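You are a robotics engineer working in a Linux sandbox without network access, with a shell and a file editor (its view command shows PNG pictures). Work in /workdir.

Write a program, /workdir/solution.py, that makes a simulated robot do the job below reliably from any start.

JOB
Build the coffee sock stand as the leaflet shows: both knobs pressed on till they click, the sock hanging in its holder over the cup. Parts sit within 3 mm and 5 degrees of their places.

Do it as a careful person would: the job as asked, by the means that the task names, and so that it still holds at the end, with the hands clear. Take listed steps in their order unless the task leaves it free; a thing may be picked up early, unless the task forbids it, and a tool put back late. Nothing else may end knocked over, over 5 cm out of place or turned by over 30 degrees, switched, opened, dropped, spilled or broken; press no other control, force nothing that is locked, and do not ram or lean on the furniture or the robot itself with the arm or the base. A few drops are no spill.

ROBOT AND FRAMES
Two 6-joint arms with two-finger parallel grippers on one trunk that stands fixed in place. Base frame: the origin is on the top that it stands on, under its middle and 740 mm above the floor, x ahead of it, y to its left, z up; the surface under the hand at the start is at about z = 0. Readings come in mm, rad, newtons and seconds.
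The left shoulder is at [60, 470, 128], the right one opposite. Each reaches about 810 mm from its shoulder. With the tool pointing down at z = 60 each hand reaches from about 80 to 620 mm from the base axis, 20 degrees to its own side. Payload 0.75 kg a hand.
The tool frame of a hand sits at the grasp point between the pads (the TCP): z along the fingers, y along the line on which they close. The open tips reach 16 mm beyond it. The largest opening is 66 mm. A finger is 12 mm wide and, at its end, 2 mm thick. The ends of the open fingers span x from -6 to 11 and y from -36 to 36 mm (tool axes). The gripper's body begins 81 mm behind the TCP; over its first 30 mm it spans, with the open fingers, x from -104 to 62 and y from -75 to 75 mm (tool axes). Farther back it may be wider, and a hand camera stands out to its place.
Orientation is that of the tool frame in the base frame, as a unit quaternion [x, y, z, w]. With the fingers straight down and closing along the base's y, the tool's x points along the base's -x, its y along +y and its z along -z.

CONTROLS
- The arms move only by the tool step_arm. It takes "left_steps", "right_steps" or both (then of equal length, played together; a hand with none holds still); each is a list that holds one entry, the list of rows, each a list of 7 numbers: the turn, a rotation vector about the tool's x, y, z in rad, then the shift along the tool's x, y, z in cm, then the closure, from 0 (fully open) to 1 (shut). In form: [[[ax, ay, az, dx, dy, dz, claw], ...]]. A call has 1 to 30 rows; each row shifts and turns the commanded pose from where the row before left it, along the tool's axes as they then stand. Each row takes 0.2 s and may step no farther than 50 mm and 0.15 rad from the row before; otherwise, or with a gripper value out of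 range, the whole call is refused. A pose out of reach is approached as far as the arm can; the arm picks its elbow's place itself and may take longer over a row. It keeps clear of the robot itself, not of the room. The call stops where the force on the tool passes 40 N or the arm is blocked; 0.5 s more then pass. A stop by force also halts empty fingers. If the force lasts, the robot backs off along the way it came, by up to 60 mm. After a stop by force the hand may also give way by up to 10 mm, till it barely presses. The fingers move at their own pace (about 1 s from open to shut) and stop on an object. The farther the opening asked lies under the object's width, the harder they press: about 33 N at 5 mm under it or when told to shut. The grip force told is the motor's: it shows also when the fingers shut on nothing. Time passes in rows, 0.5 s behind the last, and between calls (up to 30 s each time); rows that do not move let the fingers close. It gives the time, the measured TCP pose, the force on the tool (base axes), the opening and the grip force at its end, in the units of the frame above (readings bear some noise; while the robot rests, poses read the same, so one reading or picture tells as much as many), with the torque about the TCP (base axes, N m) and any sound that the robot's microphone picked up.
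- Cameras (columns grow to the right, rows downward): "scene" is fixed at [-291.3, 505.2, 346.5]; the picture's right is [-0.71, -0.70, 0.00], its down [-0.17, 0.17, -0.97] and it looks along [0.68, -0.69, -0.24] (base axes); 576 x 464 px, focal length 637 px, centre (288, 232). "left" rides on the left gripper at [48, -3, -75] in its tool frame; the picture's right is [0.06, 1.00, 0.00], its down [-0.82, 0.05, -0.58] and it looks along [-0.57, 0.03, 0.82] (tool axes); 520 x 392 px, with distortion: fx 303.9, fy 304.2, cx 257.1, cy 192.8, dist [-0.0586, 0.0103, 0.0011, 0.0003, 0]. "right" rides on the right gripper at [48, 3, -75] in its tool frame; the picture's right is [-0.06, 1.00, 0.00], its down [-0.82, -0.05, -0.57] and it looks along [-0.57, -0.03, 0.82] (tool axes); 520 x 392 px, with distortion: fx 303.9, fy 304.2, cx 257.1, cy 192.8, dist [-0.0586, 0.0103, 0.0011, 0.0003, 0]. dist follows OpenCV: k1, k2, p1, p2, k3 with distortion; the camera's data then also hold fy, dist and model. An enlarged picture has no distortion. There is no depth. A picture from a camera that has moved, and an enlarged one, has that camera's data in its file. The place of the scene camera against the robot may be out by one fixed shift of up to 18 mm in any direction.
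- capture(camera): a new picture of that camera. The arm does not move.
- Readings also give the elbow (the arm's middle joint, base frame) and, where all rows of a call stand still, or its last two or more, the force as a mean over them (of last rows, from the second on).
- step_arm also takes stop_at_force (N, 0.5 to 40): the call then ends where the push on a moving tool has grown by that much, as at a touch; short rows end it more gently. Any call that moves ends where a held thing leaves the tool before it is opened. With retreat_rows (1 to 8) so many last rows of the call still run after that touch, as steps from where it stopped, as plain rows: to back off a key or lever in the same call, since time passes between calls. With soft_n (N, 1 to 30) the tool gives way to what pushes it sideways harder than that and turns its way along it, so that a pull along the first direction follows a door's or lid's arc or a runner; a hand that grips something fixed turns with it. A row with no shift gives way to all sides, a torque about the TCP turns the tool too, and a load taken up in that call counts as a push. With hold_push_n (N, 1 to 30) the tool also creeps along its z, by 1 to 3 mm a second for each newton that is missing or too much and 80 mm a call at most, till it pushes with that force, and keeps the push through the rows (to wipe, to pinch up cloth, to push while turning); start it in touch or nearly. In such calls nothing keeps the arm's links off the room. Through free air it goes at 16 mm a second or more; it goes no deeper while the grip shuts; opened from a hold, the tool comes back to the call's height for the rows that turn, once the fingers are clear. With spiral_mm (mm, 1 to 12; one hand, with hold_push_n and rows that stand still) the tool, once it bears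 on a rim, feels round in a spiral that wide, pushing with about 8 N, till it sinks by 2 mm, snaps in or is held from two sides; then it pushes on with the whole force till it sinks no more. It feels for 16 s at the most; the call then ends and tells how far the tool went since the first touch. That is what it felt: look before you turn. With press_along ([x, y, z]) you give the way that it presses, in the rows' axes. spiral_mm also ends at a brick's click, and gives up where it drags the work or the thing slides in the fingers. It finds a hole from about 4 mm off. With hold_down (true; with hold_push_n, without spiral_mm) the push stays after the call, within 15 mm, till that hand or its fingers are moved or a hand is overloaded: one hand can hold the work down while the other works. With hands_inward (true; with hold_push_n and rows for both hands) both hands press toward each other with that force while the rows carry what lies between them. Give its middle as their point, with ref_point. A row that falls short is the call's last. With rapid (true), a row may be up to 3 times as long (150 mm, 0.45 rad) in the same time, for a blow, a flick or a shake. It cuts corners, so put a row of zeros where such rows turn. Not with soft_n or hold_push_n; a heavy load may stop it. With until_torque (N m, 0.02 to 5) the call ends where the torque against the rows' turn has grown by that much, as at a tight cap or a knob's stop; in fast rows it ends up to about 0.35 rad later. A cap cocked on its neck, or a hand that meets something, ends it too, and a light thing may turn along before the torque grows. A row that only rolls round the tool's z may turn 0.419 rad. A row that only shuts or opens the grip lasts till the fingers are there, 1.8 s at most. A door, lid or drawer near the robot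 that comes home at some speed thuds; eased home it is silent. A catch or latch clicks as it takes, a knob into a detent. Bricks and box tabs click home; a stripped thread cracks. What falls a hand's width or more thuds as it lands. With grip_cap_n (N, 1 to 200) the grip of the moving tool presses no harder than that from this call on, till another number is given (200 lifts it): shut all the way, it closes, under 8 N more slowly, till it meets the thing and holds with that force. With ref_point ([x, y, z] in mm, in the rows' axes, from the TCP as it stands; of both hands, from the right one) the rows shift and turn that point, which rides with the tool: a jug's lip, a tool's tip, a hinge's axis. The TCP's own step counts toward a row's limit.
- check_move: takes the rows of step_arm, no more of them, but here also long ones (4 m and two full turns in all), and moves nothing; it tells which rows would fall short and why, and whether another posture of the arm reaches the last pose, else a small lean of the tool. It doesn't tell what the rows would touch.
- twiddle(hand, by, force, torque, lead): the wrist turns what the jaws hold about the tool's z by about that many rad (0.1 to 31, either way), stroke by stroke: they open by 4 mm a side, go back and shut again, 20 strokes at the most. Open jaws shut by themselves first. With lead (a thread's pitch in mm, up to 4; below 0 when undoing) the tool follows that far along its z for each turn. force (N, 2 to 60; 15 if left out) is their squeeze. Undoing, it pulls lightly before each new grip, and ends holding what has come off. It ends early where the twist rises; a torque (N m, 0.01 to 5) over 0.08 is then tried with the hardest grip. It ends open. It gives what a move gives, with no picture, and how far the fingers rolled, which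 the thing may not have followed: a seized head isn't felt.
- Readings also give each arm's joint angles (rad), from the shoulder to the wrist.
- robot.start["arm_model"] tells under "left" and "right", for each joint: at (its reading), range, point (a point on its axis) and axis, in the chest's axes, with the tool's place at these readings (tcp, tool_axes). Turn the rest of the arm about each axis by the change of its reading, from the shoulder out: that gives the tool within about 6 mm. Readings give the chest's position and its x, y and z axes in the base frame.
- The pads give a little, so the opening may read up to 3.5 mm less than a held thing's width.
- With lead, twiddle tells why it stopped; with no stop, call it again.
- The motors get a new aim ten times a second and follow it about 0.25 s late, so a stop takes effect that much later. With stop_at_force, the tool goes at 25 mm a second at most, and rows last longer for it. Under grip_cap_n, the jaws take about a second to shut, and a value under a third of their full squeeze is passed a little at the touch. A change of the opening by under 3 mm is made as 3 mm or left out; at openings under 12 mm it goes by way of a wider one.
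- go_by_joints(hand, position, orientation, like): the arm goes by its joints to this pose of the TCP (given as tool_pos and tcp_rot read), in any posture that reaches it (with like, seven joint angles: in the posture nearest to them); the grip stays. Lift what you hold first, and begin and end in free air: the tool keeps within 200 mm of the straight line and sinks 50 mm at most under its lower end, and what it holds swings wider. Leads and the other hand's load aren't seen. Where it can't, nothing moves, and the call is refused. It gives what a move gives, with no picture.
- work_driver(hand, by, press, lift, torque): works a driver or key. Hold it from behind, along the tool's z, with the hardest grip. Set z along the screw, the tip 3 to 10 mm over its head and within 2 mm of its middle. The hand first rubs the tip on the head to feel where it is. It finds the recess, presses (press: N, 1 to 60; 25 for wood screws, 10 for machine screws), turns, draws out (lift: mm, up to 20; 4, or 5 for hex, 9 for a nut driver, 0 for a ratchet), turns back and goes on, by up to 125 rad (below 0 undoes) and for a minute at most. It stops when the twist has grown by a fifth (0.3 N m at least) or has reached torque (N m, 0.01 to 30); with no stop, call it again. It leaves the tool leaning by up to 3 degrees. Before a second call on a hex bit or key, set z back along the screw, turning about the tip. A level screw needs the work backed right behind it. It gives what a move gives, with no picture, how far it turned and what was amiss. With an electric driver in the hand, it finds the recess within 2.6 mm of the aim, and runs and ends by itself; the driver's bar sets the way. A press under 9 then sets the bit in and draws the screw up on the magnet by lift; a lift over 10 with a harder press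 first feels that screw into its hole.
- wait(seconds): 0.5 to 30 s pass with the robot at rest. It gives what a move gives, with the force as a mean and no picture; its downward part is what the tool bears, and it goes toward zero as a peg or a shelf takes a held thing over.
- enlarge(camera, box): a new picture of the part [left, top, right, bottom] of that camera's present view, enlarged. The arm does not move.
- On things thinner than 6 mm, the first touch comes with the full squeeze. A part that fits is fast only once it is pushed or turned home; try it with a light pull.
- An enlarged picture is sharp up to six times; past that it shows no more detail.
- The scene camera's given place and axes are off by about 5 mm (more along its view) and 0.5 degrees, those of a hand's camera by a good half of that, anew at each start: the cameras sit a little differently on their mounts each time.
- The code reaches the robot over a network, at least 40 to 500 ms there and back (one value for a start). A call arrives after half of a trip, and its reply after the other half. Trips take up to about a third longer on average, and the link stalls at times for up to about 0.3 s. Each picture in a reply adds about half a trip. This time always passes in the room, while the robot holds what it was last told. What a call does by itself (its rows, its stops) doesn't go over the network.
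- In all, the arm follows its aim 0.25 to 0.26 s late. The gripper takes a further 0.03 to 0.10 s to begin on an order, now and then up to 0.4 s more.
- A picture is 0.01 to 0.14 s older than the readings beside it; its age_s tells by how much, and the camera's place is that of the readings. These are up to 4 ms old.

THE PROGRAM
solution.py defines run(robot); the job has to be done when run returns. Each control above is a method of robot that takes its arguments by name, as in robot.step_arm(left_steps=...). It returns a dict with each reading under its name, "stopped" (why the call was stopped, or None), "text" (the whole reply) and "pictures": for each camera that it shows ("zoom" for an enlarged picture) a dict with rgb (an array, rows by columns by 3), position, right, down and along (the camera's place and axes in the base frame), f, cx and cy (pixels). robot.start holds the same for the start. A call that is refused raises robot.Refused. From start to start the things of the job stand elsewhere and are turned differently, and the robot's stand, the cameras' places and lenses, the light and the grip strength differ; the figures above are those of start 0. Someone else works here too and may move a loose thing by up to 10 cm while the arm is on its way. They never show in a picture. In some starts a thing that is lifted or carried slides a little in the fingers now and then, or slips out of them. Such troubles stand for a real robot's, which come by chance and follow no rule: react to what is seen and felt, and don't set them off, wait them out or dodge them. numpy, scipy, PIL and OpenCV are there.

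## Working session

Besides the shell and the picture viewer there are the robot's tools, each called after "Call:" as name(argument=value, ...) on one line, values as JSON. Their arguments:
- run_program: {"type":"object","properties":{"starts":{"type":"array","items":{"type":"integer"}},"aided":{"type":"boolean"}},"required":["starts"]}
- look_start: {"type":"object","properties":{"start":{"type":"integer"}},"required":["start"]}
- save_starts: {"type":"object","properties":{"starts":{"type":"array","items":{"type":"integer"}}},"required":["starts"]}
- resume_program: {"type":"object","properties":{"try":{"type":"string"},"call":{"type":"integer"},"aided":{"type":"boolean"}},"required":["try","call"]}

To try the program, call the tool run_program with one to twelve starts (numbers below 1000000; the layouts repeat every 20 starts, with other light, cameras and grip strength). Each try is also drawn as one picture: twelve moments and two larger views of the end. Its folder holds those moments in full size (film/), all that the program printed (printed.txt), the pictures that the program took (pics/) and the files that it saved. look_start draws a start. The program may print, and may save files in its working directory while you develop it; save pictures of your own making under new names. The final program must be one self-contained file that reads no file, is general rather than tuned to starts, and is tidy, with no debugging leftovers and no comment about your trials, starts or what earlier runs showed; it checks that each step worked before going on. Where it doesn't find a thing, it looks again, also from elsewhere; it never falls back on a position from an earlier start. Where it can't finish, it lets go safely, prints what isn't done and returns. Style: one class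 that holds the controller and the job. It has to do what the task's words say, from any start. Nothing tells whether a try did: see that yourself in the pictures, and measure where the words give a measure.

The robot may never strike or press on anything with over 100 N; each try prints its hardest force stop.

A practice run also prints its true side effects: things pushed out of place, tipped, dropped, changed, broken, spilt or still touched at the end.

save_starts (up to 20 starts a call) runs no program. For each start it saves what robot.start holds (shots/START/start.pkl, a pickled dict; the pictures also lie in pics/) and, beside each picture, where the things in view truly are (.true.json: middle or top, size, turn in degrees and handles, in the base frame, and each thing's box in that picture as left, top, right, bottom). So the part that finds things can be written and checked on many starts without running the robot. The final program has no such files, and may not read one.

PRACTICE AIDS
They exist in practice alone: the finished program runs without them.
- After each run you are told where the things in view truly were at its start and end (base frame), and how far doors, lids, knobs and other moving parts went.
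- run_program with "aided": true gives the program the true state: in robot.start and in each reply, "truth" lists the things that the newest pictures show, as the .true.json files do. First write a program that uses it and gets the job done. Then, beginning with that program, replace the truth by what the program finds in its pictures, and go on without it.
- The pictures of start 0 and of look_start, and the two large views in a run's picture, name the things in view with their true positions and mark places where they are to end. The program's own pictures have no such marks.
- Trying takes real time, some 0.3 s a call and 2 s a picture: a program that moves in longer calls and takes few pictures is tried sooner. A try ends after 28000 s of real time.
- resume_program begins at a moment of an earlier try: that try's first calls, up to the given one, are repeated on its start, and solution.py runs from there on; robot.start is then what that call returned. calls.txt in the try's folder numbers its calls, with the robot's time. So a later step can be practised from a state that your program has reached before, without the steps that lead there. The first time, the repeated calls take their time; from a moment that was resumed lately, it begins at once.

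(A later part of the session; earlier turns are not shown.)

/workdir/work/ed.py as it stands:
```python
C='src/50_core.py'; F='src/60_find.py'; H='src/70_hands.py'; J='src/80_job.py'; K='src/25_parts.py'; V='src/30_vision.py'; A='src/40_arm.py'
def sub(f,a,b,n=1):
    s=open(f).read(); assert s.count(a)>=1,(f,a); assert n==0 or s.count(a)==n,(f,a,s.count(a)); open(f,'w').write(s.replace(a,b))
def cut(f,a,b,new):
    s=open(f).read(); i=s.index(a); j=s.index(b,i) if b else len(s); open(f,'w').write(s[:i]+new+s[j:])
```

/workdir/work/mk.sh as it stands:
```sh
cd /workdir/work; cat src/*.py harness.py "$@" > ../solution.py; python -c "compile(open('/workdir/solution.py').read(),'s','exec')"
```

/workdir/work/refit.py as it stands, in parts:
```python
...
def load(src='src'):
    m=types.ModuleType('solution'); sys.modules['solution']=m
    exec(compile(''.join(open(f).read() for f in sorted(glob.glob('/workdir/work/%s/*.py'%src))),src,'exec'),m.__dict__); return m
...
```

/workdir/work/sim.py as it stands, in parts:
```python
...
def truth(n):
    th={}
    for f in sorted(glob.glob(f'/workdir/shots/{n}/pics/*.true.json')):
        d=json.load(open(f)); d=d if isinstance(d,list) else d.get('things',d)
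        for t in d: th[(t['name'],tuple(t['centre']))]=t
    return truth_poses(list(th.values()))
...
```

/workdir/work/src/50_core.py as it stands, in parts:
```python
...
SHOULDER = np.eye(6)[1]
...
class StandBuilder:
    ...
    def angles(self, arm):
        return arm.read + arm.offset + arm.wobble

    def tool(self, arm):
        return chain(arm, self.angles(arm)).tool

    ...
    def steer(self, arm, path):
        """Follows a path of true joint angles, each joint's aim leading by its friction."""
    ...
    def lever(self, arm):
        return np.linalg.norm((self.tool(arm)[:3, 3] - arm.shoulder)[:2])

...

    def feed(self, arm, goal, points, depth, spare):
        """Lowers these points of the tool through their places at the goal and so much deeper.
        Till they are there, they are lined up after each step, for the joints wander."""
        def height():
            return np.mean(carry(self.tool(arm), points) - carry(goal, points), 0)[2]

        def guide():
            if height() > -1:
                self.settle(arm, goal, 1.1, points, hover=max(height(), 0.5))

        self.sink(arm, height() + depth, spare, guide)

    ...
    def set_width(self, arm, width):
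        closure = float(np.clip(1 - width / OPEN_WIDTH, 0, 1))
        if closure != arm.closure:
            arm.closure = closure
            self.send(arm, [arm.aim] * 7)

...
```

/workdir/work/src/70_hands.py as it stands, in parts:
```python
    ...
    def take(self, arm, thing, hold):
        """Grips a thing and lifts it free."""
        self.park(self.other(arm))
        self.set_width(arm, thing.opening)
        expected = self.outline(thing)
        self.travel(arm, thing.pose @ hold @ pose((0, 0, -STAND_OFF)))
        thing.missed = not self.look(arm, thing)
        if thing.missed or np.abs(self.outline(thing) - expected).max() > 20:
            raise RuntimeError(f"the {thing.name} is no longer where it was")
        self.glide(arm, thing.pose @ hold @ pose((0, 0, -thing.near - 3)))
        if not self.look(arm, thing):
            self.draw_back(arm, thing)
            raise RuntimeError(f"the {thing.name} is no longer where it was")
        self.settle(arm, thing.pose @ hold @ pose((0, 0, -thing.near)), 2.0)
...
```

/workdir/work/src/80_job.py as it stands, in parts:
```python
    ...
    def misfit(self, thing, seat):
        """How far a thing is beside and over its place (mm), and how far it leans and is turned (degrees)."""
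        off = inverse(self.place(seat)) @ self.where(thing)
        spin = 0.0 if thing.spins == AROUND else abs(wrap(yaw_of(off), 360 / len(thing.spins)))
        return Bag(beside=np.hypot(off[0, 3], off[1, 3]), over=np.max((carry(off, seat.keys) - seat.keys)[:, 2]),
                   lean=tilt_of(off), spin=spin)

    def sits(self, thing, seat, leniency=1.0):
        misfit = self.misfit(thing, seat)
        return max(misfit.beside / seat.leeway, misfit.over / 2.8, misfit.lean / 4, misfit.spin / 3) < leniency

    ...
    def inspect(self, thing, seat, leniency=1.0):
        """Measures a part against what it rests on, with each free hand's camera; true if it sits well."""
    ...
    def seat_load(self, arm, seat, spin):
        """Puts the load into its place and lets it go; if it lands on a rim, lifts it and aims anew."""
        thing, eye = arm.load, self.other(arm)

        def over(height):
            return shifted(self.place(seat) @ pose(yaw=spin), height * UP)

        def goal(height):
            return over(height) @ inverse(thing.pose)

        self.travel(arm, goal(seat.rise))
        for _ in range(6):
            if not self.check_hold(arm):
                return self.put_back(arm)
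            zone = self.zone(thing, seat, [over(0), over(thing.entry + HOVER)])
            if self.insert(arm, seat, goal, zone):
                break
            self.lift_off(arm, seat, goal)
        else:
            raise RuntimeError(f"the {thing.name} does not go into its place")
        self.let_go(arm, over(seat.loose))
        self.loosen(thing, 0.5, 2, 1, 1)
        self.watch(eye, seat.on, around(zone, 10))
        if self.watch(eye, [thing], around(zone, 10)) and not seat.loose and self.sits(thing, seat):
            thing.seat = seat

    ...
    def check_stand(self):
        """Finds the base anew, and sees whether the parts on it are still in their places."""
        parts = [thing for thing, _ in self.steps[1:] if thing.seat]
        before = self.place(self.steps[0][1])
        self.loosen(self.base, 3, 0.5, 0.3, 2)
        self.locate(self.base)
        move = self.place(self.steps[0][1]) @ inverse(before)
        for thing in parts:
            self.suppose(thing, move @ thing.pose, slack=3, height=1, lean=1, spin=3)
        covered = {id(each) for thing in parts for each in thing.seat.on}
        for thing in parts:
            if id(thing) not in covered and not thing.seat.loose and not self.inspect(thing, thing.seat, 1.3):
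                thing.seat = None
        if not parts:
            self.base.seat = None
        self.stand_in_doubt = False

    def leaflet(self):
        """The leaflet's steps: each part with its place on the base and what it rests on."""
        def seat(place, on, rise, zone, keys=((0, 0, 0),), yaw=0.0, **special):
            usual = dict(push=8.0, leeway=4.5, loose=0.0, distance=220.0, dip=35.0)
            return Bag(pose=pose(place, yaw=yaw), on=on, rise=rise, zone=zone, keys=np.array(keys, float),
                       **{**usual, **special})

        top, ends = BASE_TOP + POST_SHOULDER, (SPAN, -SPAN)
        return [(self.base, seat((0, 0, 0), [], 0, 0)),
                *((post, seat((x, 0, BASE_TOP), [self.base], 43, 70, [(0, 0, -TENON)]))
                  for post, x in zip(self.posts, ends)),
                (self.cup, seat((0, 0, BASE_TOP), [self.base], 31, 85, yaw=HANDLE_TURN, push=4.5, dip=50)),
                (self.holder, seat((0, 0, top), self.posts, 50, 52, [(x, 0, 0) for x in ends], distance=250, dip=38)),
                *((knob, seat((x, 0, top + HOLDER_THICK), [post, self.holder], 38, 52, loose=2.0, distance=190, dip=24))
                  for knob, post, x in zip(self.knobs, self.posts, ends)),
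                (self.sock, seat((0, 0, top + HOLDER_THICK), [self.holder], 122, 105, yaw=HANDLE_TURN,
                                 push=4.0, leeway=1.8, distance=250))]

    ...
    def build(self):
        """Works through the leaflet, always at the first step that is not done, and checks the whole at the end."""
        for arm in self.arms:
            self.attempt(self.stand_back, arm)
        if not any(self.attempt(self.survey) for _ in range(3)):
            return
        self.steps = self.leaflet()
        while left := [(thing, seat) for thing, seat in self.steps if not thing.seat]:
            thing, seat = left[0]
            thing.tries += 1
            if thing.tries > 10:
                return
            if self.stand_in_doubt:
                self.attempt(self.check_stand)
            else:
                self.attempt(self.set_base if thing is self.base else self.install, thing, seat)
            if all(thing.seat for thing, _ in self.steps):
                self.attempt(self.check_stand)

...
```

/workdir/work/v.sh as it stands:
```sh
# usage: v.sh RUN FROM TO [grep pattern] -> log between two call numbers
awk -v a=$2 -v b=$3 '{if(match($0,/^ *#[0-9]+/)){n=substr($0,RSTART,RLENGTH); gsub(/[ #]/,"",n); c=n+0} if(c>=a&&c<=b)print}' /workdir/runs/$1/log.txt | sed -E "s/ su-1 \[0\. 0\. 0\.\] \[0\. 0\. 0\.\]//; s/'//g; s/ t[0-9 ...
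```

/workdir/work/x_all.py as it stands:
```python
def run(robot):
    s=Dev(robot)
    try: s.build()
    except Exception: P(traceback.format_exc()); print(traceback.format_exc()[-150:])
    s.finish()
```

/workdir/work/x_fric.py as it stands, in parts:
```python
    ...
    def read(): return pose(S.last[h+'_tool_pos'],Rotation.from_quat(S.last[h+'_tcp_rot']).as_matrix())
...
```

```bash
cd /workdir/work; cat > ev.py <<'E'
"""python ev.py RUN : end errors from the last truths (aided runs) + retries"""
import sys,glob,pickle,re,numpy as np
def d(a): a=np.radians(a); return np.array([np.cos(a),np.sin(a)])
def errors(last):
    b=last['sock stand base'][0]; y=(b['yaw']+90)%180-90; c=np.array(b['centre'][:2]); out=''
    ps=[np.array(t['centre'][:2]) for t in last['turned post']]
    if all(abs(np.linalg.norm(p-c)-75)<3 for p in ps): c=(c+sum(ps))/3
    for nm in ('turned post','post knob'):
        out+=' %s '%nm[-4:]+','.join('%.1f'%min(np.linalg.norm(t['centre'][:2]-c-s*75*d(y)) for s in (1,-1)) for t in last[nm])+' z'+','.join('%d'%t['centre'][2] for t in last[nm])
    for nm,off,turn,per in (('sock holder',0,0,180),('little enamel cup',18.5,-65,360),('coffee sock',33.5,-65,360)):
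        t=last[nm][0]; out+=' %s %.1f/%+.0f z%d'%(nm.split()[-1][:4],np.linalg.norm(t['centre'][:2]-off*d(t['yaw'])-c),(t['yaw']-y-turn+per/2)%per-per/2,t['centre'][2])
    return out
if __name__=='__main__':
  for run in sorted(glob.glob('/workdir/runs/%s*'%sys.argv[1])):
    log=open(run+'/log.txt').read(); last={}
    for n,tr in pickle.load(open(run+'/truth.pkl','rb')):
        names={t['name'] for t in tr}
        for nm in names:
            l=[t for t in tr if t['name']==nm and 'centre' in t]
            if len(l)>=len(last.get(nm,[])) : last[nm]=l
    out=errors(last) if last else ''
    marks=[(int(a),int(b)) for a,b in re.findall(r'SAVED (\d+) call (\d+)',log)]; end=int(re.findall(r'#(\d+) ',log)[-1])
    per={}
    for (a,b),(_,e) in zip(marks,marks[1:]+[(0,end)]): per.setdefault(a,[]).append(e-b)
    print(run[-3:],'DONE' if '\nDONE' in log else 'NOT ',out,*(['|',' '.join('%s:%s'%('b p1 p2 cup h k1 k2 s end'.split()[k],'+'.join(map(str,v))) for k,v in per.items())] if len(sys.argv)<3 else []))
E
for r in 026 027 031 035; do python ev.py $r x | grep DONE; done
```

```text
100 DONE  post 0.3,0.3 z121,121 knob 0.3,0.3 z231,231 hold 0.0/+0 z211 cup 2.6/-5 z59 sock 0.7/+1 z178
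101 DONE  post 0.4,0.2 z121,121 knob 0.2,0.4 z231,231 hold 0.7/+0 z211 cup 2.0/-1 z59 sock 0.7/+0 z178
103 DONE  post 0.4,0.5 z121,121 knob 0.4,0.5 z231,231 hold 0.7/+0 z211 cup 2.0/+1 z59 sock 1.6/+1 z178
104 DONE  post 0.1,0.3 z121,121 knob 0.1,0.3 z231,231 hold 0.3/+0 z211 cup 1.0/+0 z59 sock 1.4/+1 z178
105 DONE  post 0.7,0.4 z121,121 knob 0.7,0.4 z231,231 hold 0.3/+0 z211 cup 2.2/-1 z59 sock 1.6/+1 z178
106 DONE  post 1.1,0.8 z121,121 knob 1.1,0.8 z231,231 hold 0.3/+0 z211 cup 1.5/+0 z59 sock 1.7/+1 z178
107 DONE  post 0.5,0.2 z121,121 knob 0.5,0.9 z231,231 hold 0.7/+0 z211 cup 2.2/+1 z59 sock 1.7/+2 z178
108 DONE  post 0.3,0.1 z121,121 knob 0.1,1.2 z231,232 hold 0.7/+0 z211 cup 2.2/+2 z59 sock 1.7/+1 z178
109 DONE  post 0.4,0.4 z121,121 knob 0.7,0.4 z231,231 hold 1.0/+0 z211 cup 2.4/+5 z59 sock 2.6/+0 z178
111 DONE  post 0.3,0.1 z121,121 knob 0.3,0.9 z231,231 hold 0.3/+0 z211 cup 3.4/+1 z59 sock 1.3/+1 z178
112 DONE  post 0.2,0.6 z121,121 knob 0.2,0.6 z231,231 hold 0.9/+0 z211 cup 2.2/+0 z59 sock 1.9/+1 z178
113 DONE  post 0.4,0.1 z121,121 knob 0.1,0.4 z231,231 hold 0.7/+0 z211 cup 2.0/-1 z59 sock 1.2/+2 z178
114 DONE  post 0.4,0.4 z121,121 knob 0.4,0.4 z231,231 hold 0.7/+0 z211 cup 3.1/-2 z59 sock 0.4/+1 z178
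115 DONE  post 0.5,0.4 z121,121 knob 0.4,0.5 z231,231 hold 0.7/+0 z211 cup 1.7/+1 z59 sock 1.5/+1 z178
117 DONE  post 0.8,0.8 z121,121 knob 0.8,0.8 z231,231 hold 0.0/+0 z211 cup 3.0/-2 z59 sock 1.3/+0 z178
118 DONE  post 0.3,0.2 z121,121 knob 0.7,0.2 z231,231 hold 0.7/+0 z211 cup 2.1/-2 z59 sock 1.5/+2 z178
125 DONE  post 0.6,0.9 z121,121 knob 0.6,0.9 z231,231 hold 0.3/+0 z211 cup 2.8/+2 z59 sock 1.9/+0 z178
131 DONE  post 0.5,0.7 z121,121 knob 0.5,0.7 z231,231 hold 0.3/+0 z211 cup 2.1/+2 z59 sock 1.1/+0 z178
110 DONE  post 0.3,0.3 z121,121 knob 0.3,0.3 z231,231 hold 0.0/+0 z211 cup 1.0/+0 z59 sock 0.8/+3 z178
113 DONE  post 0.7,0.4 z121,121 knob 0.4,0.7 z231,231 hold 0.7/+0 z211 cup 1.7/+0 z59 sock 1.5/-1 z178
114 DONE  post 0.6,0.8 z121,121 knob 0.6,0.8 z231,231 hold 0.3/+0 z211 cup 2.4/+1 z59 sock 1.5/+1 z178
116 DONE  post 0.4,0.4 z121,121 knob 0.4,0.4 z231,231 hold 1.0/+0 z211 cup 0.1/+1 z59 sock 0.9/+0 z178
118 DONE  post 0.5,0.2 z121,121 knob 0.5,0.2 z231,231 hold 0.7/+0 z211 cup 2.9/+2 z59 sock 0.7/+1 z178
119 DONE  post 0.7,0.7 z121,121 knob 0.7,0.7 z231,231 hold 0.3/+0 z211 cup 1.0/+0 z59 sock 2.0/+0 z178
125 DONE  post 0.1,0.1 z121,121 knob 0.1,0.1 z231,231 hold 0.0/+0 z211 cup 1.5/-1 z59 sock 1.2/+0 z178
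126 DONE  post 0.4,0.1 z121,121 knob 0.4,0.1 z231,231 hold 0.3/+0 z211 cup 1.1/-1 z59 sock 1.0/+2 z178
130 DONE  post 0.5,0.6 z121,121 knob 0.7,0.6 z231,231 hold 0.5/+0 z211 cup 0.3/+0 z59 sock 1.2/+1 z178
131 DONE  post 0.1,0.3 z121,121 knob 0.1,0.3 z231,231 hold 0.7/+0 z211 cup 3.0/+0 z59 sock 1.8/+1 z178
140 DONE  post 0.3,0.3 z121,121 knob 0.3,0.3 z231,231 hold 0.0/+0 z211 cup 3.4/+1 z59 sock 0.7/+2 z178
141 DONE  post 0.9,0.9 z121,121 knob 0.9,0.9 z231,231 hold 1.0/+1 z211 cup 0.1/+2 z59 sock 0.9/+1 z178
142 DONE  post 0.4,0.4 z121,121 knob 0.7,0.4 z231,231 hold 0.0/+0 z211 cup 2.2/-2 z59 sock 0.9/+3 z178
144 DONE  post 0.3,0.1 z121,121 knob 0.1,0.3 z231,231 hold 0.7/+0 z211 cup 1.8/+2 z59 sock 1.7/+2 z178
146 DONE  post 0.2,0.4 z121,121 knob 0.4,1.0 z231,231 hold 0.3/+0 z211 cup 0.5/+0 z59 sock 0.4/+1 z178
147 DONE  post 0.4,0.5 z121,121 knob 1.0,0.5 z231,231 hold 0.3/+0 z211 cup 0.4/-1 z59 sock 1.9/+0 z178
148 DONE  post 0.4,0.4 z121,121 knob 0.4,0.4 z231,231 hold 0.0/-1 z211 cup 1.1/+0 z59 sock 1.5/+1 z178
```

```bash
cd /workdir/work; W=150 sh v.sh 035_start140 358 392 "." | cut -c1-150
```

```text
 #358 l 16 travel [253. -84.8 127.6] lag [-7 -2 -2 -4 -5 -2] F [-2 9 -2] w 4.3 
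#359 L cup ok s0.66 n141 sl5 su0 [-0. -0.1 0. ] [0.1 0.3 0. ] -> (231.3 -99.5 66.8) y-51.5 t0.8 T(244 -111 96 -52 1)
 #361 r 8 travel [129.9 -201.3 246.7] lag [-4 2 5 4 -1 -6] F [1 0 4] w 65.9 
#362 R base ok s0.77 n234 sl10 su2 [-0.9 -0. 0.3] [-1.7 -1.7 -0.8] -> (227.2 -97.0 0.2) y13.4 t0.4 T(229 -97 18 -166 0)
#363 L base ok s0.77 n23 sl7 su1 [-0.6 -0.2 0.5] [-0.3 -0.8 -0.6] -> (227.1 -97.0 0.2) y13.4 t0.4 T(229 -97 18 -166 0)
 #364 l 4 glide [247.2 -83.4 113.8] lag [-1 2 4 -12 -2 11] F [0 1 2] w 4.3 
#365 L base ok s0.94 n48 sl4 su2 [0.6 -0. 0.7] [-0.6 -1. 0.4] -> (227.0 -96.9 0.2) y13.5 t0.4 T(229 -97 18 -166 0)
#365 L cup ok s0.71 n120 sl4 su0 [-0.2 -0.1 -0. ] [0.1 -0.2 -0. ] -> (225.6 -97.3 52.7) y-51.5 t0.4 T(238 -109 82 -52 0)
#366 R base ok s0.81 n238 sl4 su1 [-0.6 0.2 0.1] [-0.3 -0.4 0.2] -> (227.0 -96.9 0.2) y13.5 t0.4 T(229 -97 18 -166 0)
#366 R cup ok s0.85 n238 sl4 su8 [0.2 -0. -0.9] [-0.9 3.2 0.9] -> (224.5 -95.1 54.3) y-52.5 t0.3 T(238 -109 82 -52 0)
 #368 r 21 travel [320.4 -206.7 248. ] lag [1 4 -9 -1 7 0] F [-6 -3 -4] w 65.9 
#369 R base ok s0.76 n268 sl10 su0 [-0.1 0.1 -0.1] [0.1 0.2 0.2] -> (227.1 -97.2 0.2) y13.4 t0.4 T(229 -97 18 -166 0)
#369 R cup ok s0.80 n188 sl4 su0 [0.1 -0.2 -0.3] [-0.1 0.8 -0.9] -> (224.6 -94.9 54.2) y-52.6 t0.3 T(238 -109 82 -52 0)
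 #370 l 3 settle [248.6 -84.1 115.1] lag [-1 0 4 -6 -8 -2] F [1 0 1] w 4.3 
 #371 l 2 settle [249.3 -85.5 116.2] lag [-1 0 4 -5 -4 1] F [0 -2 2] w 4.3 
 #372 l 4 sink [248.8 -84. 110.9] lag [-1 2 -2 -5 -4 -1] F [-2 6 0] w 4.3 
 #373 l 4 sink [248.8 -83.9 106.8] lag [-1 2 -2 -5 -4 -1] F [-1 5 0] w 4.3 
 #374 l 4 sink [248.7 -83.8 103.9] lag [-1 4 -2 -5 -4 -1] F [-1 2 2] w 4.3 
 #375 l 4 sink [248.7 -83.6 99.8] lag [-1 0 -2 -5 -4 -3] F [-3 7 -2] w 4.3 
#376 R cup ok s0.78 n188 sl5 su0 [0.1 -0.2 0. ] [-0.2 0.5 -0.8] -> (226.5 -96.8 39.5) y-51.6 t0.0 T(241 -111 68 -51 0)
 #377 l 4 sink [248.7 -83.9 98.7] lag [-1 5 -2 -5 -2 -3] F [0 1 2] w 4.3 
 #378 l 4 sink [248.9 -82.9 93.8] lag [-1 4 -2 -8 -6 6] F [-2 3 1] w 4.3 
 #379 l 4 sink [249.1 -82.7 90.3] lag [-1 4 -2 -10 -6 6] F [-3 8 1] w 4.3 
#380 R cup ok s0.79 n189 sl6 su0 [-0.2 -0. 0.1] [-0.3 0.2 -0.2] -> (226.7 -95.1 30.3) y-51.2 t0.8 T(241 -110 59 -51 1)
MISFIT cup {beside: 2.0, over: 0.1, lean: 0.8, spin: 0.4} [-0.3 1.9 0.1]
MISFIT cup {beside: 2.0, over: 0.1, lean: 0.8, spin: 0.4} [-0.3 1.9 0.1]
MISFIT cup {beside: 2.0, over: 0.1, lean: 0.8, spin: 0.4} [-0.3 1.9 0.1]
 #381 l 3 relax [250.2 -82.3 90.4] lag [-3 4 -2 -3 -3 4] F [-2 8 0] w 4.3 
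 #382 l 7 set_width [250.4 -82.2 90.4] lag [-3 4 -2 -5 -3 2] F [-1 3 0] w 16.6 
 #383 l 8 glide [235.1 -54.3 127.5] lag [-5 -36 9 -11 -4 4] F [4 -8 -2] w 16.6 
#384 R base ok s0.66 n225 sl3 su0 [-0.2 0. 0. ] [0. -0.3 0.3] -> (227.1 -97.2 0.2) y13.4 t0.4 T(229 -97 18 -166 0)
#385 R cup ok s0.83 n214 sl8 su2 [0.2 -0.2 0.8] [0.1 3.4 -0.4] -> (227.6 -95.5 31.0) y-50.8 t0.1 T(242 -108 59 -50 0)
MISFIT cup {beside: 2.5, over: 0.9, lean: 0.1, spin: 0.8} [0.7 2.4 0.9]
MISFIT cup {beside: 2.5, over: 0.9, lean: 0.1, spin: 0.8} [0.7 2.4 0.9]
 #387 l 20 travel [217.5 310.3 333.1] lag [-4 -3 1 -3 3 -2] F [2 -4 3] w 16.6 
 #389 r 20 travel [223.2 -308.4 328.4] lag [8 -9 -3 -3 14 12] F [4 3 4] w 65.9 
=== SAVED 4 call 389
 #391 r 10 travel [189.4 -384.3 152.5] lag [0 -15 5 -5 3 2] F [4 3 3] w 65.9 
#392 R holder ok s0.90 n425 sl11 su1 [-0.2 -0.3 -0.4] [-0.5 -1.2 1.8] -> (231.5 -350.8 19.0) y93.7 t0.1 T(236 -350 26 -86 0)
MISFIT holder {beside: 252.7, over: -185.7, lean: 0.1, spin: 80.3} [-73.3 -195.2 -185.9 82.4 -310.1 -185.7]
MISFIT holder {beside: 252.7, over: -185.7, lean: 0.1, spin: 80.3} [-73.3 -195.2 -185.9 82.4 -310.1 -185.7]
PLAN holder right cost 0.3 az -36 dip 90 [0.8 -1.7 2.4 -0. 0.8 -0.5] az 176 dip 90 [1.1 -1.3 1.4 0. 1.5 -1.9] 0.6s
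```

```bash
cd /workdir/work; cat > t30.py <<'E'
"""cup: true and estimated offset from the base's middle, in the tool's level axes (forward, sideways), at hover / contact / released"""
import glob,re,sys,pickle,numpy as np
np.set_printoptions(precision=1,suppress=True,linewidth=200,sign=' ',floatmode='fixed')
D=[]
def d(a): a=np.radians(a); return np.array([np.cos(a),np.sin(a)])
for run in sorted(sum([glob.glob('/workdir/runs/%s_*'%a) for a in sys.argv[1:]],[])):
    K=pickle.load(open(run+'/kept.pkl','rb')); T=pickle.load(open(run+'/truth.pkl','rb')); last={}; at={}
    for n,ts in T:
        for t in ts: last[t['name']]=t
        at[n]=dict(last)
    base=None; seq=[]
    for k in K:
        if k['name']=='base' and k['ok']: base=k['after']
        if k['name']=='cup' and k['ok'] and base is not None and np.linalg.norm((k['after']-base)[:2,3])<12 and k['n'] in at:
            c,b=at[k['n']]['little enamel cup'],at[k['n']]['sock stand base']
            seq.append((k,np.array(c['centre'][:2])-18.5*d(c['yaw'])-b['centre'][:2],(k['after']@[0,0,29,1]-base[:,3])[:2]))
    for i in range(2,len(seq)):
        if seq[i-1][0]['held'] and not seq[i][0]['held']:
            k=seq[i-1][0]; h=min(k['tool'],key=lambda h:np.linalg.norm((k['tool'][h]-k['after'])[:3,3])); tool=k['tool'][h]
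            f=tool[:2,2]/np.linalg.norm(tool[:2,2]); s=np.array([-f[1],f[0]]); sg=np.sign(s@(k['after']-tool)[:2,3]); R=np.array([f,s*sg])
            row=[R@seq[j][m] for m in (1,2) for j in (i-2,i-1,i)]; D.append(np.concatenate(row))
            print(run[-12:-9],run[-3:],h[0],'az%4.0f %+d'%(np.degrees(np.arctan2(f[1],f[0])),sg),'true',*row[:3],'est',*row[3:])
D=np.array(D); print('mean',D.mean(0)); print('sd',D.std(0)); E=D[:,:6]-D[:,6:]; print('err',E.mean(0),E.std(0)); print('release',(D[:,4:6]-D[:,2:4]).mean(0),(D[:,4:6]-D[:,2:4]).std(0))
E
python t30.py 031 035
```

```text
031 110 l az -87 +1 true [ 2.3  0.5] [ 0.3  0.6] [-0.7  0.7] est [ 1.2  1.1] [-0.4  1.0] [-1.0  0.3]
031 113 l az -87 +1 true [ 0.9  1.1] [ 0.1  1.9] [ 0.3  1.6] est [ 1.1 -0.2] [ 0.3  0.1] [-0.3 -0.0]
031 114 l az -84 +1 true [-0.5  0.4] [ 1.7 -0.0] [-0.1 -1.1] est [ 0.1  1.1] [ 1.4  0.5] [ 0.2 -0.3]
031 114 l az -51 -1 true [ 2.6 -1.7] [-0.1 -0.3] [-1.0 -2.0] est [ 3.5 -3.2] [-0.2 -1.8] [-0.6 -2.3]
031 116 l az -54 -1 true [-0.7  0.8] [-0.1  0.0] [-0.1  0.0] est [-0.3  0.3] [-0.2 -0.5] [-0.5 -0.5]
031 117 l az -89 +1 true [ 0.7  1.1] [-1.5  0.4] [-1.8 -0.3] est [ 0.9  1.9] [-1.3  1.0] [-0.7  0.3]
031 118 l az -83 +1 true [ 0.7  2.4] [ 2.0 -1.5] [-1.7 -2.6] est [ 1.6  2.6] [ 1.7 -1.3] [-0.6 -1.3]
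031 119 l az -87 +1 true [-0.0  0.9] [ 0.7  0.1] [ 0.9 -0.1] est [-0.5  0.1] [ 0.4 -0.5] [ 0.3 -0.4]
031 125 l az -53 -1 true [ 0.8  0.8] [ 0.6 -0.6] [-0.9 -1.2] est [ 1.0  1.0] [ 0.5  0.0] [-0.8 -0.3]
031 125 r az  95 +1 true [ 0.9  0.2] [-0.1  0.3] [ 1.2  1.0] est [ 1.2  0.2] [ 0.0 -0.4] [ 0.8  0.6]
031 126 l az -87 +1 true [-1.5  1.5] [ 0.3  1.6] [-0.9  0.9] est [-1.6  1.4] [ 0.3  1.3] [-0.9 -0.0]
031 129 l az -89 +1 true [ 0.3  1.6] [-0.7  0.6] [-1.3  0.2] est [ 0.7  0.6] [-0.4  0.0] [-0.5 -0.1]
031 130 l az -90 +1 true [ 1.3  0.6] [ 0.3  0.6] [ 0.3  0.6] est [ 1.8  0.2] [-0.6  0.2] [-0.6  0.1]
031 131 l az -88 +1 true [ 0.9 -0.1] [-0.3  0.2] [-1.2 -1.8] est [ 0.7  0.4] [-0.5  0.1] [-1.0 -1.0]
031 131 l az -60 -1 true [ 1.3 -0.0] [-0.1  0.0] [-2.8 -1.8] est [ 1.3  0.2] [-0.6  0.9] [-1.4 -0.9]
035 140 l az -58 -1 true [-0.1 -0.5] [-1.0 -1.0] [-2.1 -2.6] est [-0.7  0.3] [-1.6 -0.6] [-1.2 -1.3]
035 141 l az -88 +1 true [-0.5  0.4] [-0.5  0.4] [-0.1 -0.1] est [-0.0  0.9] [-0.4  0.5] [-0.6 -0.0]
035 142 l az -86 +1 true [ 0.5  0.3] [ 0.4 -0.7] [ 2.1  0.7] est [ 1.3  0.2] [ 1.4 -0.3] [ 0.6 -0.2]
035 144 l az -83 +1 true [ 1.4 -0.8] [ 1.6 -1.0] [ 2.1 -0.6] est [ 0.7 -1.0] [ 1.6 -1.2] [ 0.9 -1.0]
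035 146 l az -88 +1 true [ 3.7  0.0] [ 0.5  0.4] [ 0.5  0.4] est [ 2.2 -0.8] [-1.4 -0.9] [-0.6 -0.7]
035 147 l az -91 +1 true [-0.2  0.1] [-0.4  0.3] [-0.4  0.3] est [ 0.4  0.5] [-0.8  0.3] [-0.8  0.2]
035 148 l az -84 +1 true [-0.4  1.4] [ 0.4 -0.7] [ 0.6 -0.9] est [ 0.7  1.2] [ 1.4 -1.2] [ 0.2 -1.1]
mean [ 0.6  0.5  0.2  0.1 -0.3 -0.4  0.8  0.4  0.0 -0.1 -0.4 -0.5]
sd [ 1.2  0.9  0.8  0.8  1.2  1.2  1.0  1.1  1.0  0.8  0.6  0.7]
err [-0.2  0.1  0.1  0.2  0.1  0.1] [ 0.7  0.6  0.6  0.7  0.8  0.8]
release [-0.5 -0.5] [ 1.2  0.8]
```

```bash
cd /workdir/runs; for r in 031_start118 031_start131 031_start114 035_start142 031_start116; do echo == $r; for k in $(grep -n -A1 "MISFIT cup" $r/log.txt | grep relax | cut -d- -f1); do sed -n "$((k-7)),$((k+4))p" $r/log.txt | grep -v -E "MISFIT|base" | sed -E 's/ +/ /g; s/\[ /[/g; s/ok s[^>]*>//' | cut -c1-120; echo; done; done
```

```text
== 031_start118
 #308 t480 l 3 settle [205.1 -2.9 97.3] lag [7 -11 -6 -14 0 16] F [-1 4 -1] w 4.0 
 #309 t481 l 2 settle [204.9 -3.7 96.8] lag [7 -13 -6 -12 -8 21] F [-2 6 0] w 4.0 
 #310 t483 l 4 sink [205.4 -5.6 95.7] lag [7 -10 -6 -6 4 15] F [-1 2 2] w 4.0 
 #311 t485 l 4 sink [204.7 -5.2 91.1] lag [7 -11 -6 -1 2 3] F [-2 5 3] w 4.0 
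#312 R cup  (230.8 -1.3 30.6) y-44.2 t1.2 T(240 -19 59 -44 0)
 #313 t487 l 3 relax [204.5 -5.1 91.2] lag [2 -9 -5 -1 2 3] F [0 4 3] w 4.0 
 #314 t489 l 7 set_width [204.4 -5.2 91.3] lag [2 -9 -5 1 2 1] F [0 1 0] w 16.0 
 #315 t492 l 7 glide [198.3 26.9 124.2] lag [8 -42 -4 2 10 -4] F [4 -8 -1] w 16.0 
#317 R cup  (230.2 0.7 31.9) y-42.4 t0.5 T(239 -15 59 -42 1)

== 031_start131
 #244 t355 l 4 sink [214.6 -114.3 97.8] lag [-1 13 -5 -9 4 6] F [0 0 3] w 4.2 
 #245 t356 l 4 sink [214.1 -113.8 94. ] lag [-1 15 -7 -7 4 -2] F [0 0 2] w 4.2 
 #246 t358 l 4 sink [214.5 -113.9 91.7] lag [-1 18 -7 -9 6 -2] F [1 -2 4] w 4.2 
 #247 t359 l 4 sink [214.4 -113.4 90.9] lag [-1 21 -9 -9 6 -2] F [-2 8 2] w 4.2 
#248 R cup  (239.8 -110.8 31.4) y-46.5 t1.3 T(255 -125 59 -46 1)
 #249 t361 l 3 relax [213.9 -113.5 91. ] lag [-1 8 -3 -3 -1 -2] F [-1 0 5] w 4.2 
 #250 t363 l 7 set_width [214.4 -113.3 90.8] lag [-1 8 -3 -7 -1 -2] F [0 1 1] w 16.3 
 #251 t366 l 7 glide [214.8 -81.7 131.1] lag [0 -28 6 -6 1 -4] F [3 -10 -1] w 16.3 
#253 R cup  (239.1 -111.0 31.5) y-50.3 t0.4 T(252 -125 59 -50 0)

 #313 t462 l 4 sink [259.9 -99.3 101.7] lag [-2 11 -5 -6 2 -1] F [-1 5 0] w 4.8 
 #314 t463 l 4 sink [260.3 -99.1 97.7] lag [-2 11 -5 -11 2 4] F [-1 4 0] w 4.8 
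 #315 t465 l 4 sink [260.6 -99. 96.6] lag [-2 15 -5 -14 2 4] F [-2 2 3] w 3.8 
 #316 t466 l 4 sink [259.8 -99.4 96.8] lag [0 22 -5 -18 2 4] F [-2 9 7] w 3.8 
#317 R cup FAIL s0.70 n162 sl6 su132 [-4.6 -3.4 5.2] [3.3 -4.7 -2.8] -> (239.9 -112.7 34.4) y-47.6 t2.0 T(258 -128 63 -4
#317 R cup  (244.5 -118.2 33.9) y-42.9 t4.8 T(258 -128 63 -42 5)
 #318 t468 l 3 relax [260.2 -99. 96.7] lag [0 9 -5 -6 0 5] F [-2 7 3] w 3.8 
 #319 t470 l 5 glide [259.7 -96.3 109.2] lag [0 -26 -17 -10 4 8] F [0 1 -5] w 3.8 
#320 L cup  (243.4 -113.8 45.2) y-42.9 t4.2 T(257 -125 75 -41 4)
 #322 t475 r 12 travel [242.3 -212.3 197.4] lag [3 -13 0 -1 3 10] F [4 4 3] w 65.9 

 #345 t503 l 3 settle [262.5 -99.8 101.1] lag [1 8 -5 -16 2 10] F [-1 3 1] w 3.5 
 #346 t505 l 4 sink [262.4 -98.5 95.1] lag [1 6 -5 -16 -4 8] F [-3 10 -1] w 3.5 
 #347 t506 l 4 sink [262.4 -98.5 95.1] lag [1 10 -5 -16 -4 8] F [0 1 2] w 3.5 
 #348 t508 l 4 sink [261.9 -98.9 94. ] lag [1 12 -5 -12 -2 10] F [-1 4 2] w 3.5 
#349 R cup  (239.4 -111.7 30.6) y-46.3 t1.7 T(255 -125 59 -45 1)
 #350 t510 l 3 relax [261.8 -99.1 94. ] lag [1 9 -5 -3 -2 4] F [0 5 2] w 3.5 
 #351 t512 l 7 set_width [262. -99. 94.1] lag [1 9 -5 -5 -2 4] F [-2 7 0] w 15.7 
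 #352 t514 l 7 glide [243.9 -69. 131.6] lag [-2 -27 2 -3 6 1] F [2 -9 -1] w 15.7 
#354 R cup  (240.8 -111.0 30.7) y-46.5 t0.4 T(255 -122 59 -46 0)

== 031_start114
 #295 t404 l 2 settle [210.3 -109. 99.4] lag [-2 7 -2 -1 -7 -3] F [-1 0 1] w 3.6 
 #296 t405 l 3 settle [208.6 -109.2 98.4] lag [-3 7 -2 -2 -4 -6] F [1 1 1] w 3.6 
 #297 t406 l 4 sink [209.4 -109.5 95.8] lag [-3 9 -2 -7 0 -4] F [0 0 2] w 3.6 
 #298 t408 l 4 sink [209.4 -109.7 92.9] lag [-2 9 -2 -11 2 0] F [1 0 2] w 3.6 
#299 R cup  (235.0 -106.9 31.1) y-46.6 t1.0 T(248 -117 59 -46 0)
 #300 t409 l 3 relax [209.5 -109.6 93.1] lag [-2 9 -2 -6 2 0] F [0 1 1] w 3.6 
 #301 t412 l 7 set_width [210. -109.5 93. ] lag [-2 9 -2 -10 2 0] F [0 0 3] w 15.6 
 #302 t413 l 7 glide [206.2 -78.1 131.5] lag [1 -33 10 1 -1 -6] F [3 -10 -1] w 15.6 
#304 R cup  (234.0 -106.1 30.5) y-49.4 t0.4 T(246 -116 59 -49 0)

 #373 t513 l 4 sink [254.5 -85.7 92.9] lag [-3 10 -5 -7 -7 2] F [-1 8 0] w 4.4 
 #374 t514 l 4 sink [254.5 -85.8 92.9] lag [-3 13 -5 -7 -7 0] F [0 6 3] w 4.4 
 #375 t516 l 4 sink [254.7 -85.8 93. ] lag [-3 15 -5 -9 -7 4] F [-1 6 2] w 4.4 
 #376 t517 l 4 sink [254.9 -86.2 92.4] lag [-3 16 -5 -14 -4 7] F [-2 4 5] w 4.4 
#377 R cup  (235.5 -105.3 31.7) y-46.3 t1.2 T(248 -115 60 -46 2)
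 #378 t518 l 3 relax [255.8 -86.2 93.2] lag [-2 9 -5 -13 -3 6] F [0 4 0] w 4.4 
 #379 t520 l 7 set_width [256.2 -86.2 93.4] lag [-2 9 -5 -17 -3 9] F [0 0 2] w 16.4 
 #380 t522 l 7 glide [231.5 -54.8 128.2] lag [-6 -26 7 -3 1 -4] F [1 -9 -1] w 16.4 
#382 R cup  (235.7 -104.0 31.0) y-45.3 t0.4 T(249 -113 59 -45 0)

== 035_start142
 #368 t610 l 4 sink [209.1 -0.5 92.8] lag [-2 8 -1 -19 -1 11] F [-1 3 2] w 4.0 
 #369 t612 l 4 sink [208.9 -0.6 92.8] lag [-2 12 -1 -17 -1 7] F [-2 5 4] w 4.0 
 #370 t614 l 4 sink [208.5 -1.2 92.6] lag [0 14 -1 -19 2 7] F [-3 7 4] w 4.0 
#371 R cup  (235.1 1.6 31.4) y-46.3 t1.6 T(250 -16 59 -47 2)
 #372 t616 l 3 relax [209.1 -1.4 92.2] lag [3 7 2 -22 0 20] F [-5 8 2] w 4.0 
 #373 t619 l 7 set_width [209. -2.1 93. ] lag [3 7 4 -19 0 16] F [-2 4 -1] w 15.9 
 #374 t621 l 7 glide [207.5 29.6 137.3] lag [0 -24 8 -2 4 -6] F [2 -8 -1] w 15.9 
#376 R cup  (235.1 1.7 29.5) y-47.7 t0.2 T(251 -18 59 -49 0)

== 031_start116
#241 R cup  (245.1 -54.6 39.0) y-45.5 t1.5 T(255 -71 67 -45 1)
 #242 t407 l 4 sink [265.3 -41.5 97.1] lag [-3 8 2 -4 3 3] F [0 2 1] w 4.5 
 #243 t409 l 4 sink [266.3 -41. 92.4] lag [-3 6 2 -14 3 7] F [1 -1 2] w 4.5 
 #244 t411 l 4 sink [266.3 -41.1 91.9] lag [-3 8 2 -14 4 8] F [-1 3 4] w 4.5 
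#245 R cup  (245.7 -54.0 31.0) y-45.3 t1.8 T(256 -71 59 -45 1)
 #246 t413 l 3 relax [266.8 -40.9 91. ] lag [-2 6 2 -7 3 6] F [-1 6 1] w 4.5 
 #247 t416 l 7 set_width [266.9 -40.9 91.1] lag [-2 6 2 -8 3 6] F [-1 2 1] w 16.4 
 #248 t418 l 8 glide [249. -15.7 132.6] lag [-5 -32 13 -7 2 4] F [3 -8 0] w 16.4 
#250 R cup  (245.2 -54.6 30.0) y-45.3 t0.3 T(256 -71 59 -45 0)
```

```bash
cd /workdir/work; python - <<'E'
from ed import *
sub(C,'''    def feed(self''','''    def rise(self, arm):
        """Raises the tool a little by its shoulder alone, which sticks long before it lifts."""
        top = self.tool(arm)[2, 3] + 2.5
        for _ in range(8):
            if self.tool(arm)[2, 3] < top:
                self.steer(arm, [self.angles(arm) - SHOULDER * step / self.lever(arm) for step in (2.5, 5)])

    def feed(self''')
sub(H,'''        self.set_width(arm, thing.opening)
        goals = [''','''        self.set_width(arm, thing.opening)
        self.rise(arm)
        goals = [''')
sub(J,'''        misfit = self.misfit(thing, seat)
        return max(misfit.beside / seat.leeway,''','''        misfit, leeway = self.misfit(thing, seat), 4.5 if seat.snug else 1.8
        return max(misfit.beside / leeway,''')
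sub(J,"push=8.0, leeway=4.5,","push=8.0, snug=True,")
sub(J,"push=4.5, dip=50","push=4.5, snug=False, dip=50")
sub(J,"push=4.0, leeway=1.8,","push=4.0, snug=False,")
sub(J,"and not seat.loose and self.sits(thing, seat):","and seat.snug and not seat.loose and self.sits(thing, seat):")
sub(J,"self.inspect(thing, thing.seat, 1.3)","self.inspect(thing, thing.seat, 1.65)")
sub(J,"thing.tries > 10","thing.tries > 14")
E
sh mk.sh x_all.py; OMP_NUM_THREADS=1 timeout 500 python fake.py 9 | tail -5
```

```text
The stand is built.
calls 517 time 472 base [234. -72.   0.] -161
  post [75.1  0.1 31. ] 15 0.0;  post [-74.4   0.1  31. ] 1 0.0;  knob [-74.6   1.7 217. ] 26 0.0;  knob [ 75.6   1.6 217. ] 90 0.0;  cup [-0.  -0.9 30.2] 115 0.0;  holder [  0.3   0.  207. ] 180 0.0;  sock [ -0.   -0.6 218.7] 116 0.0;
```

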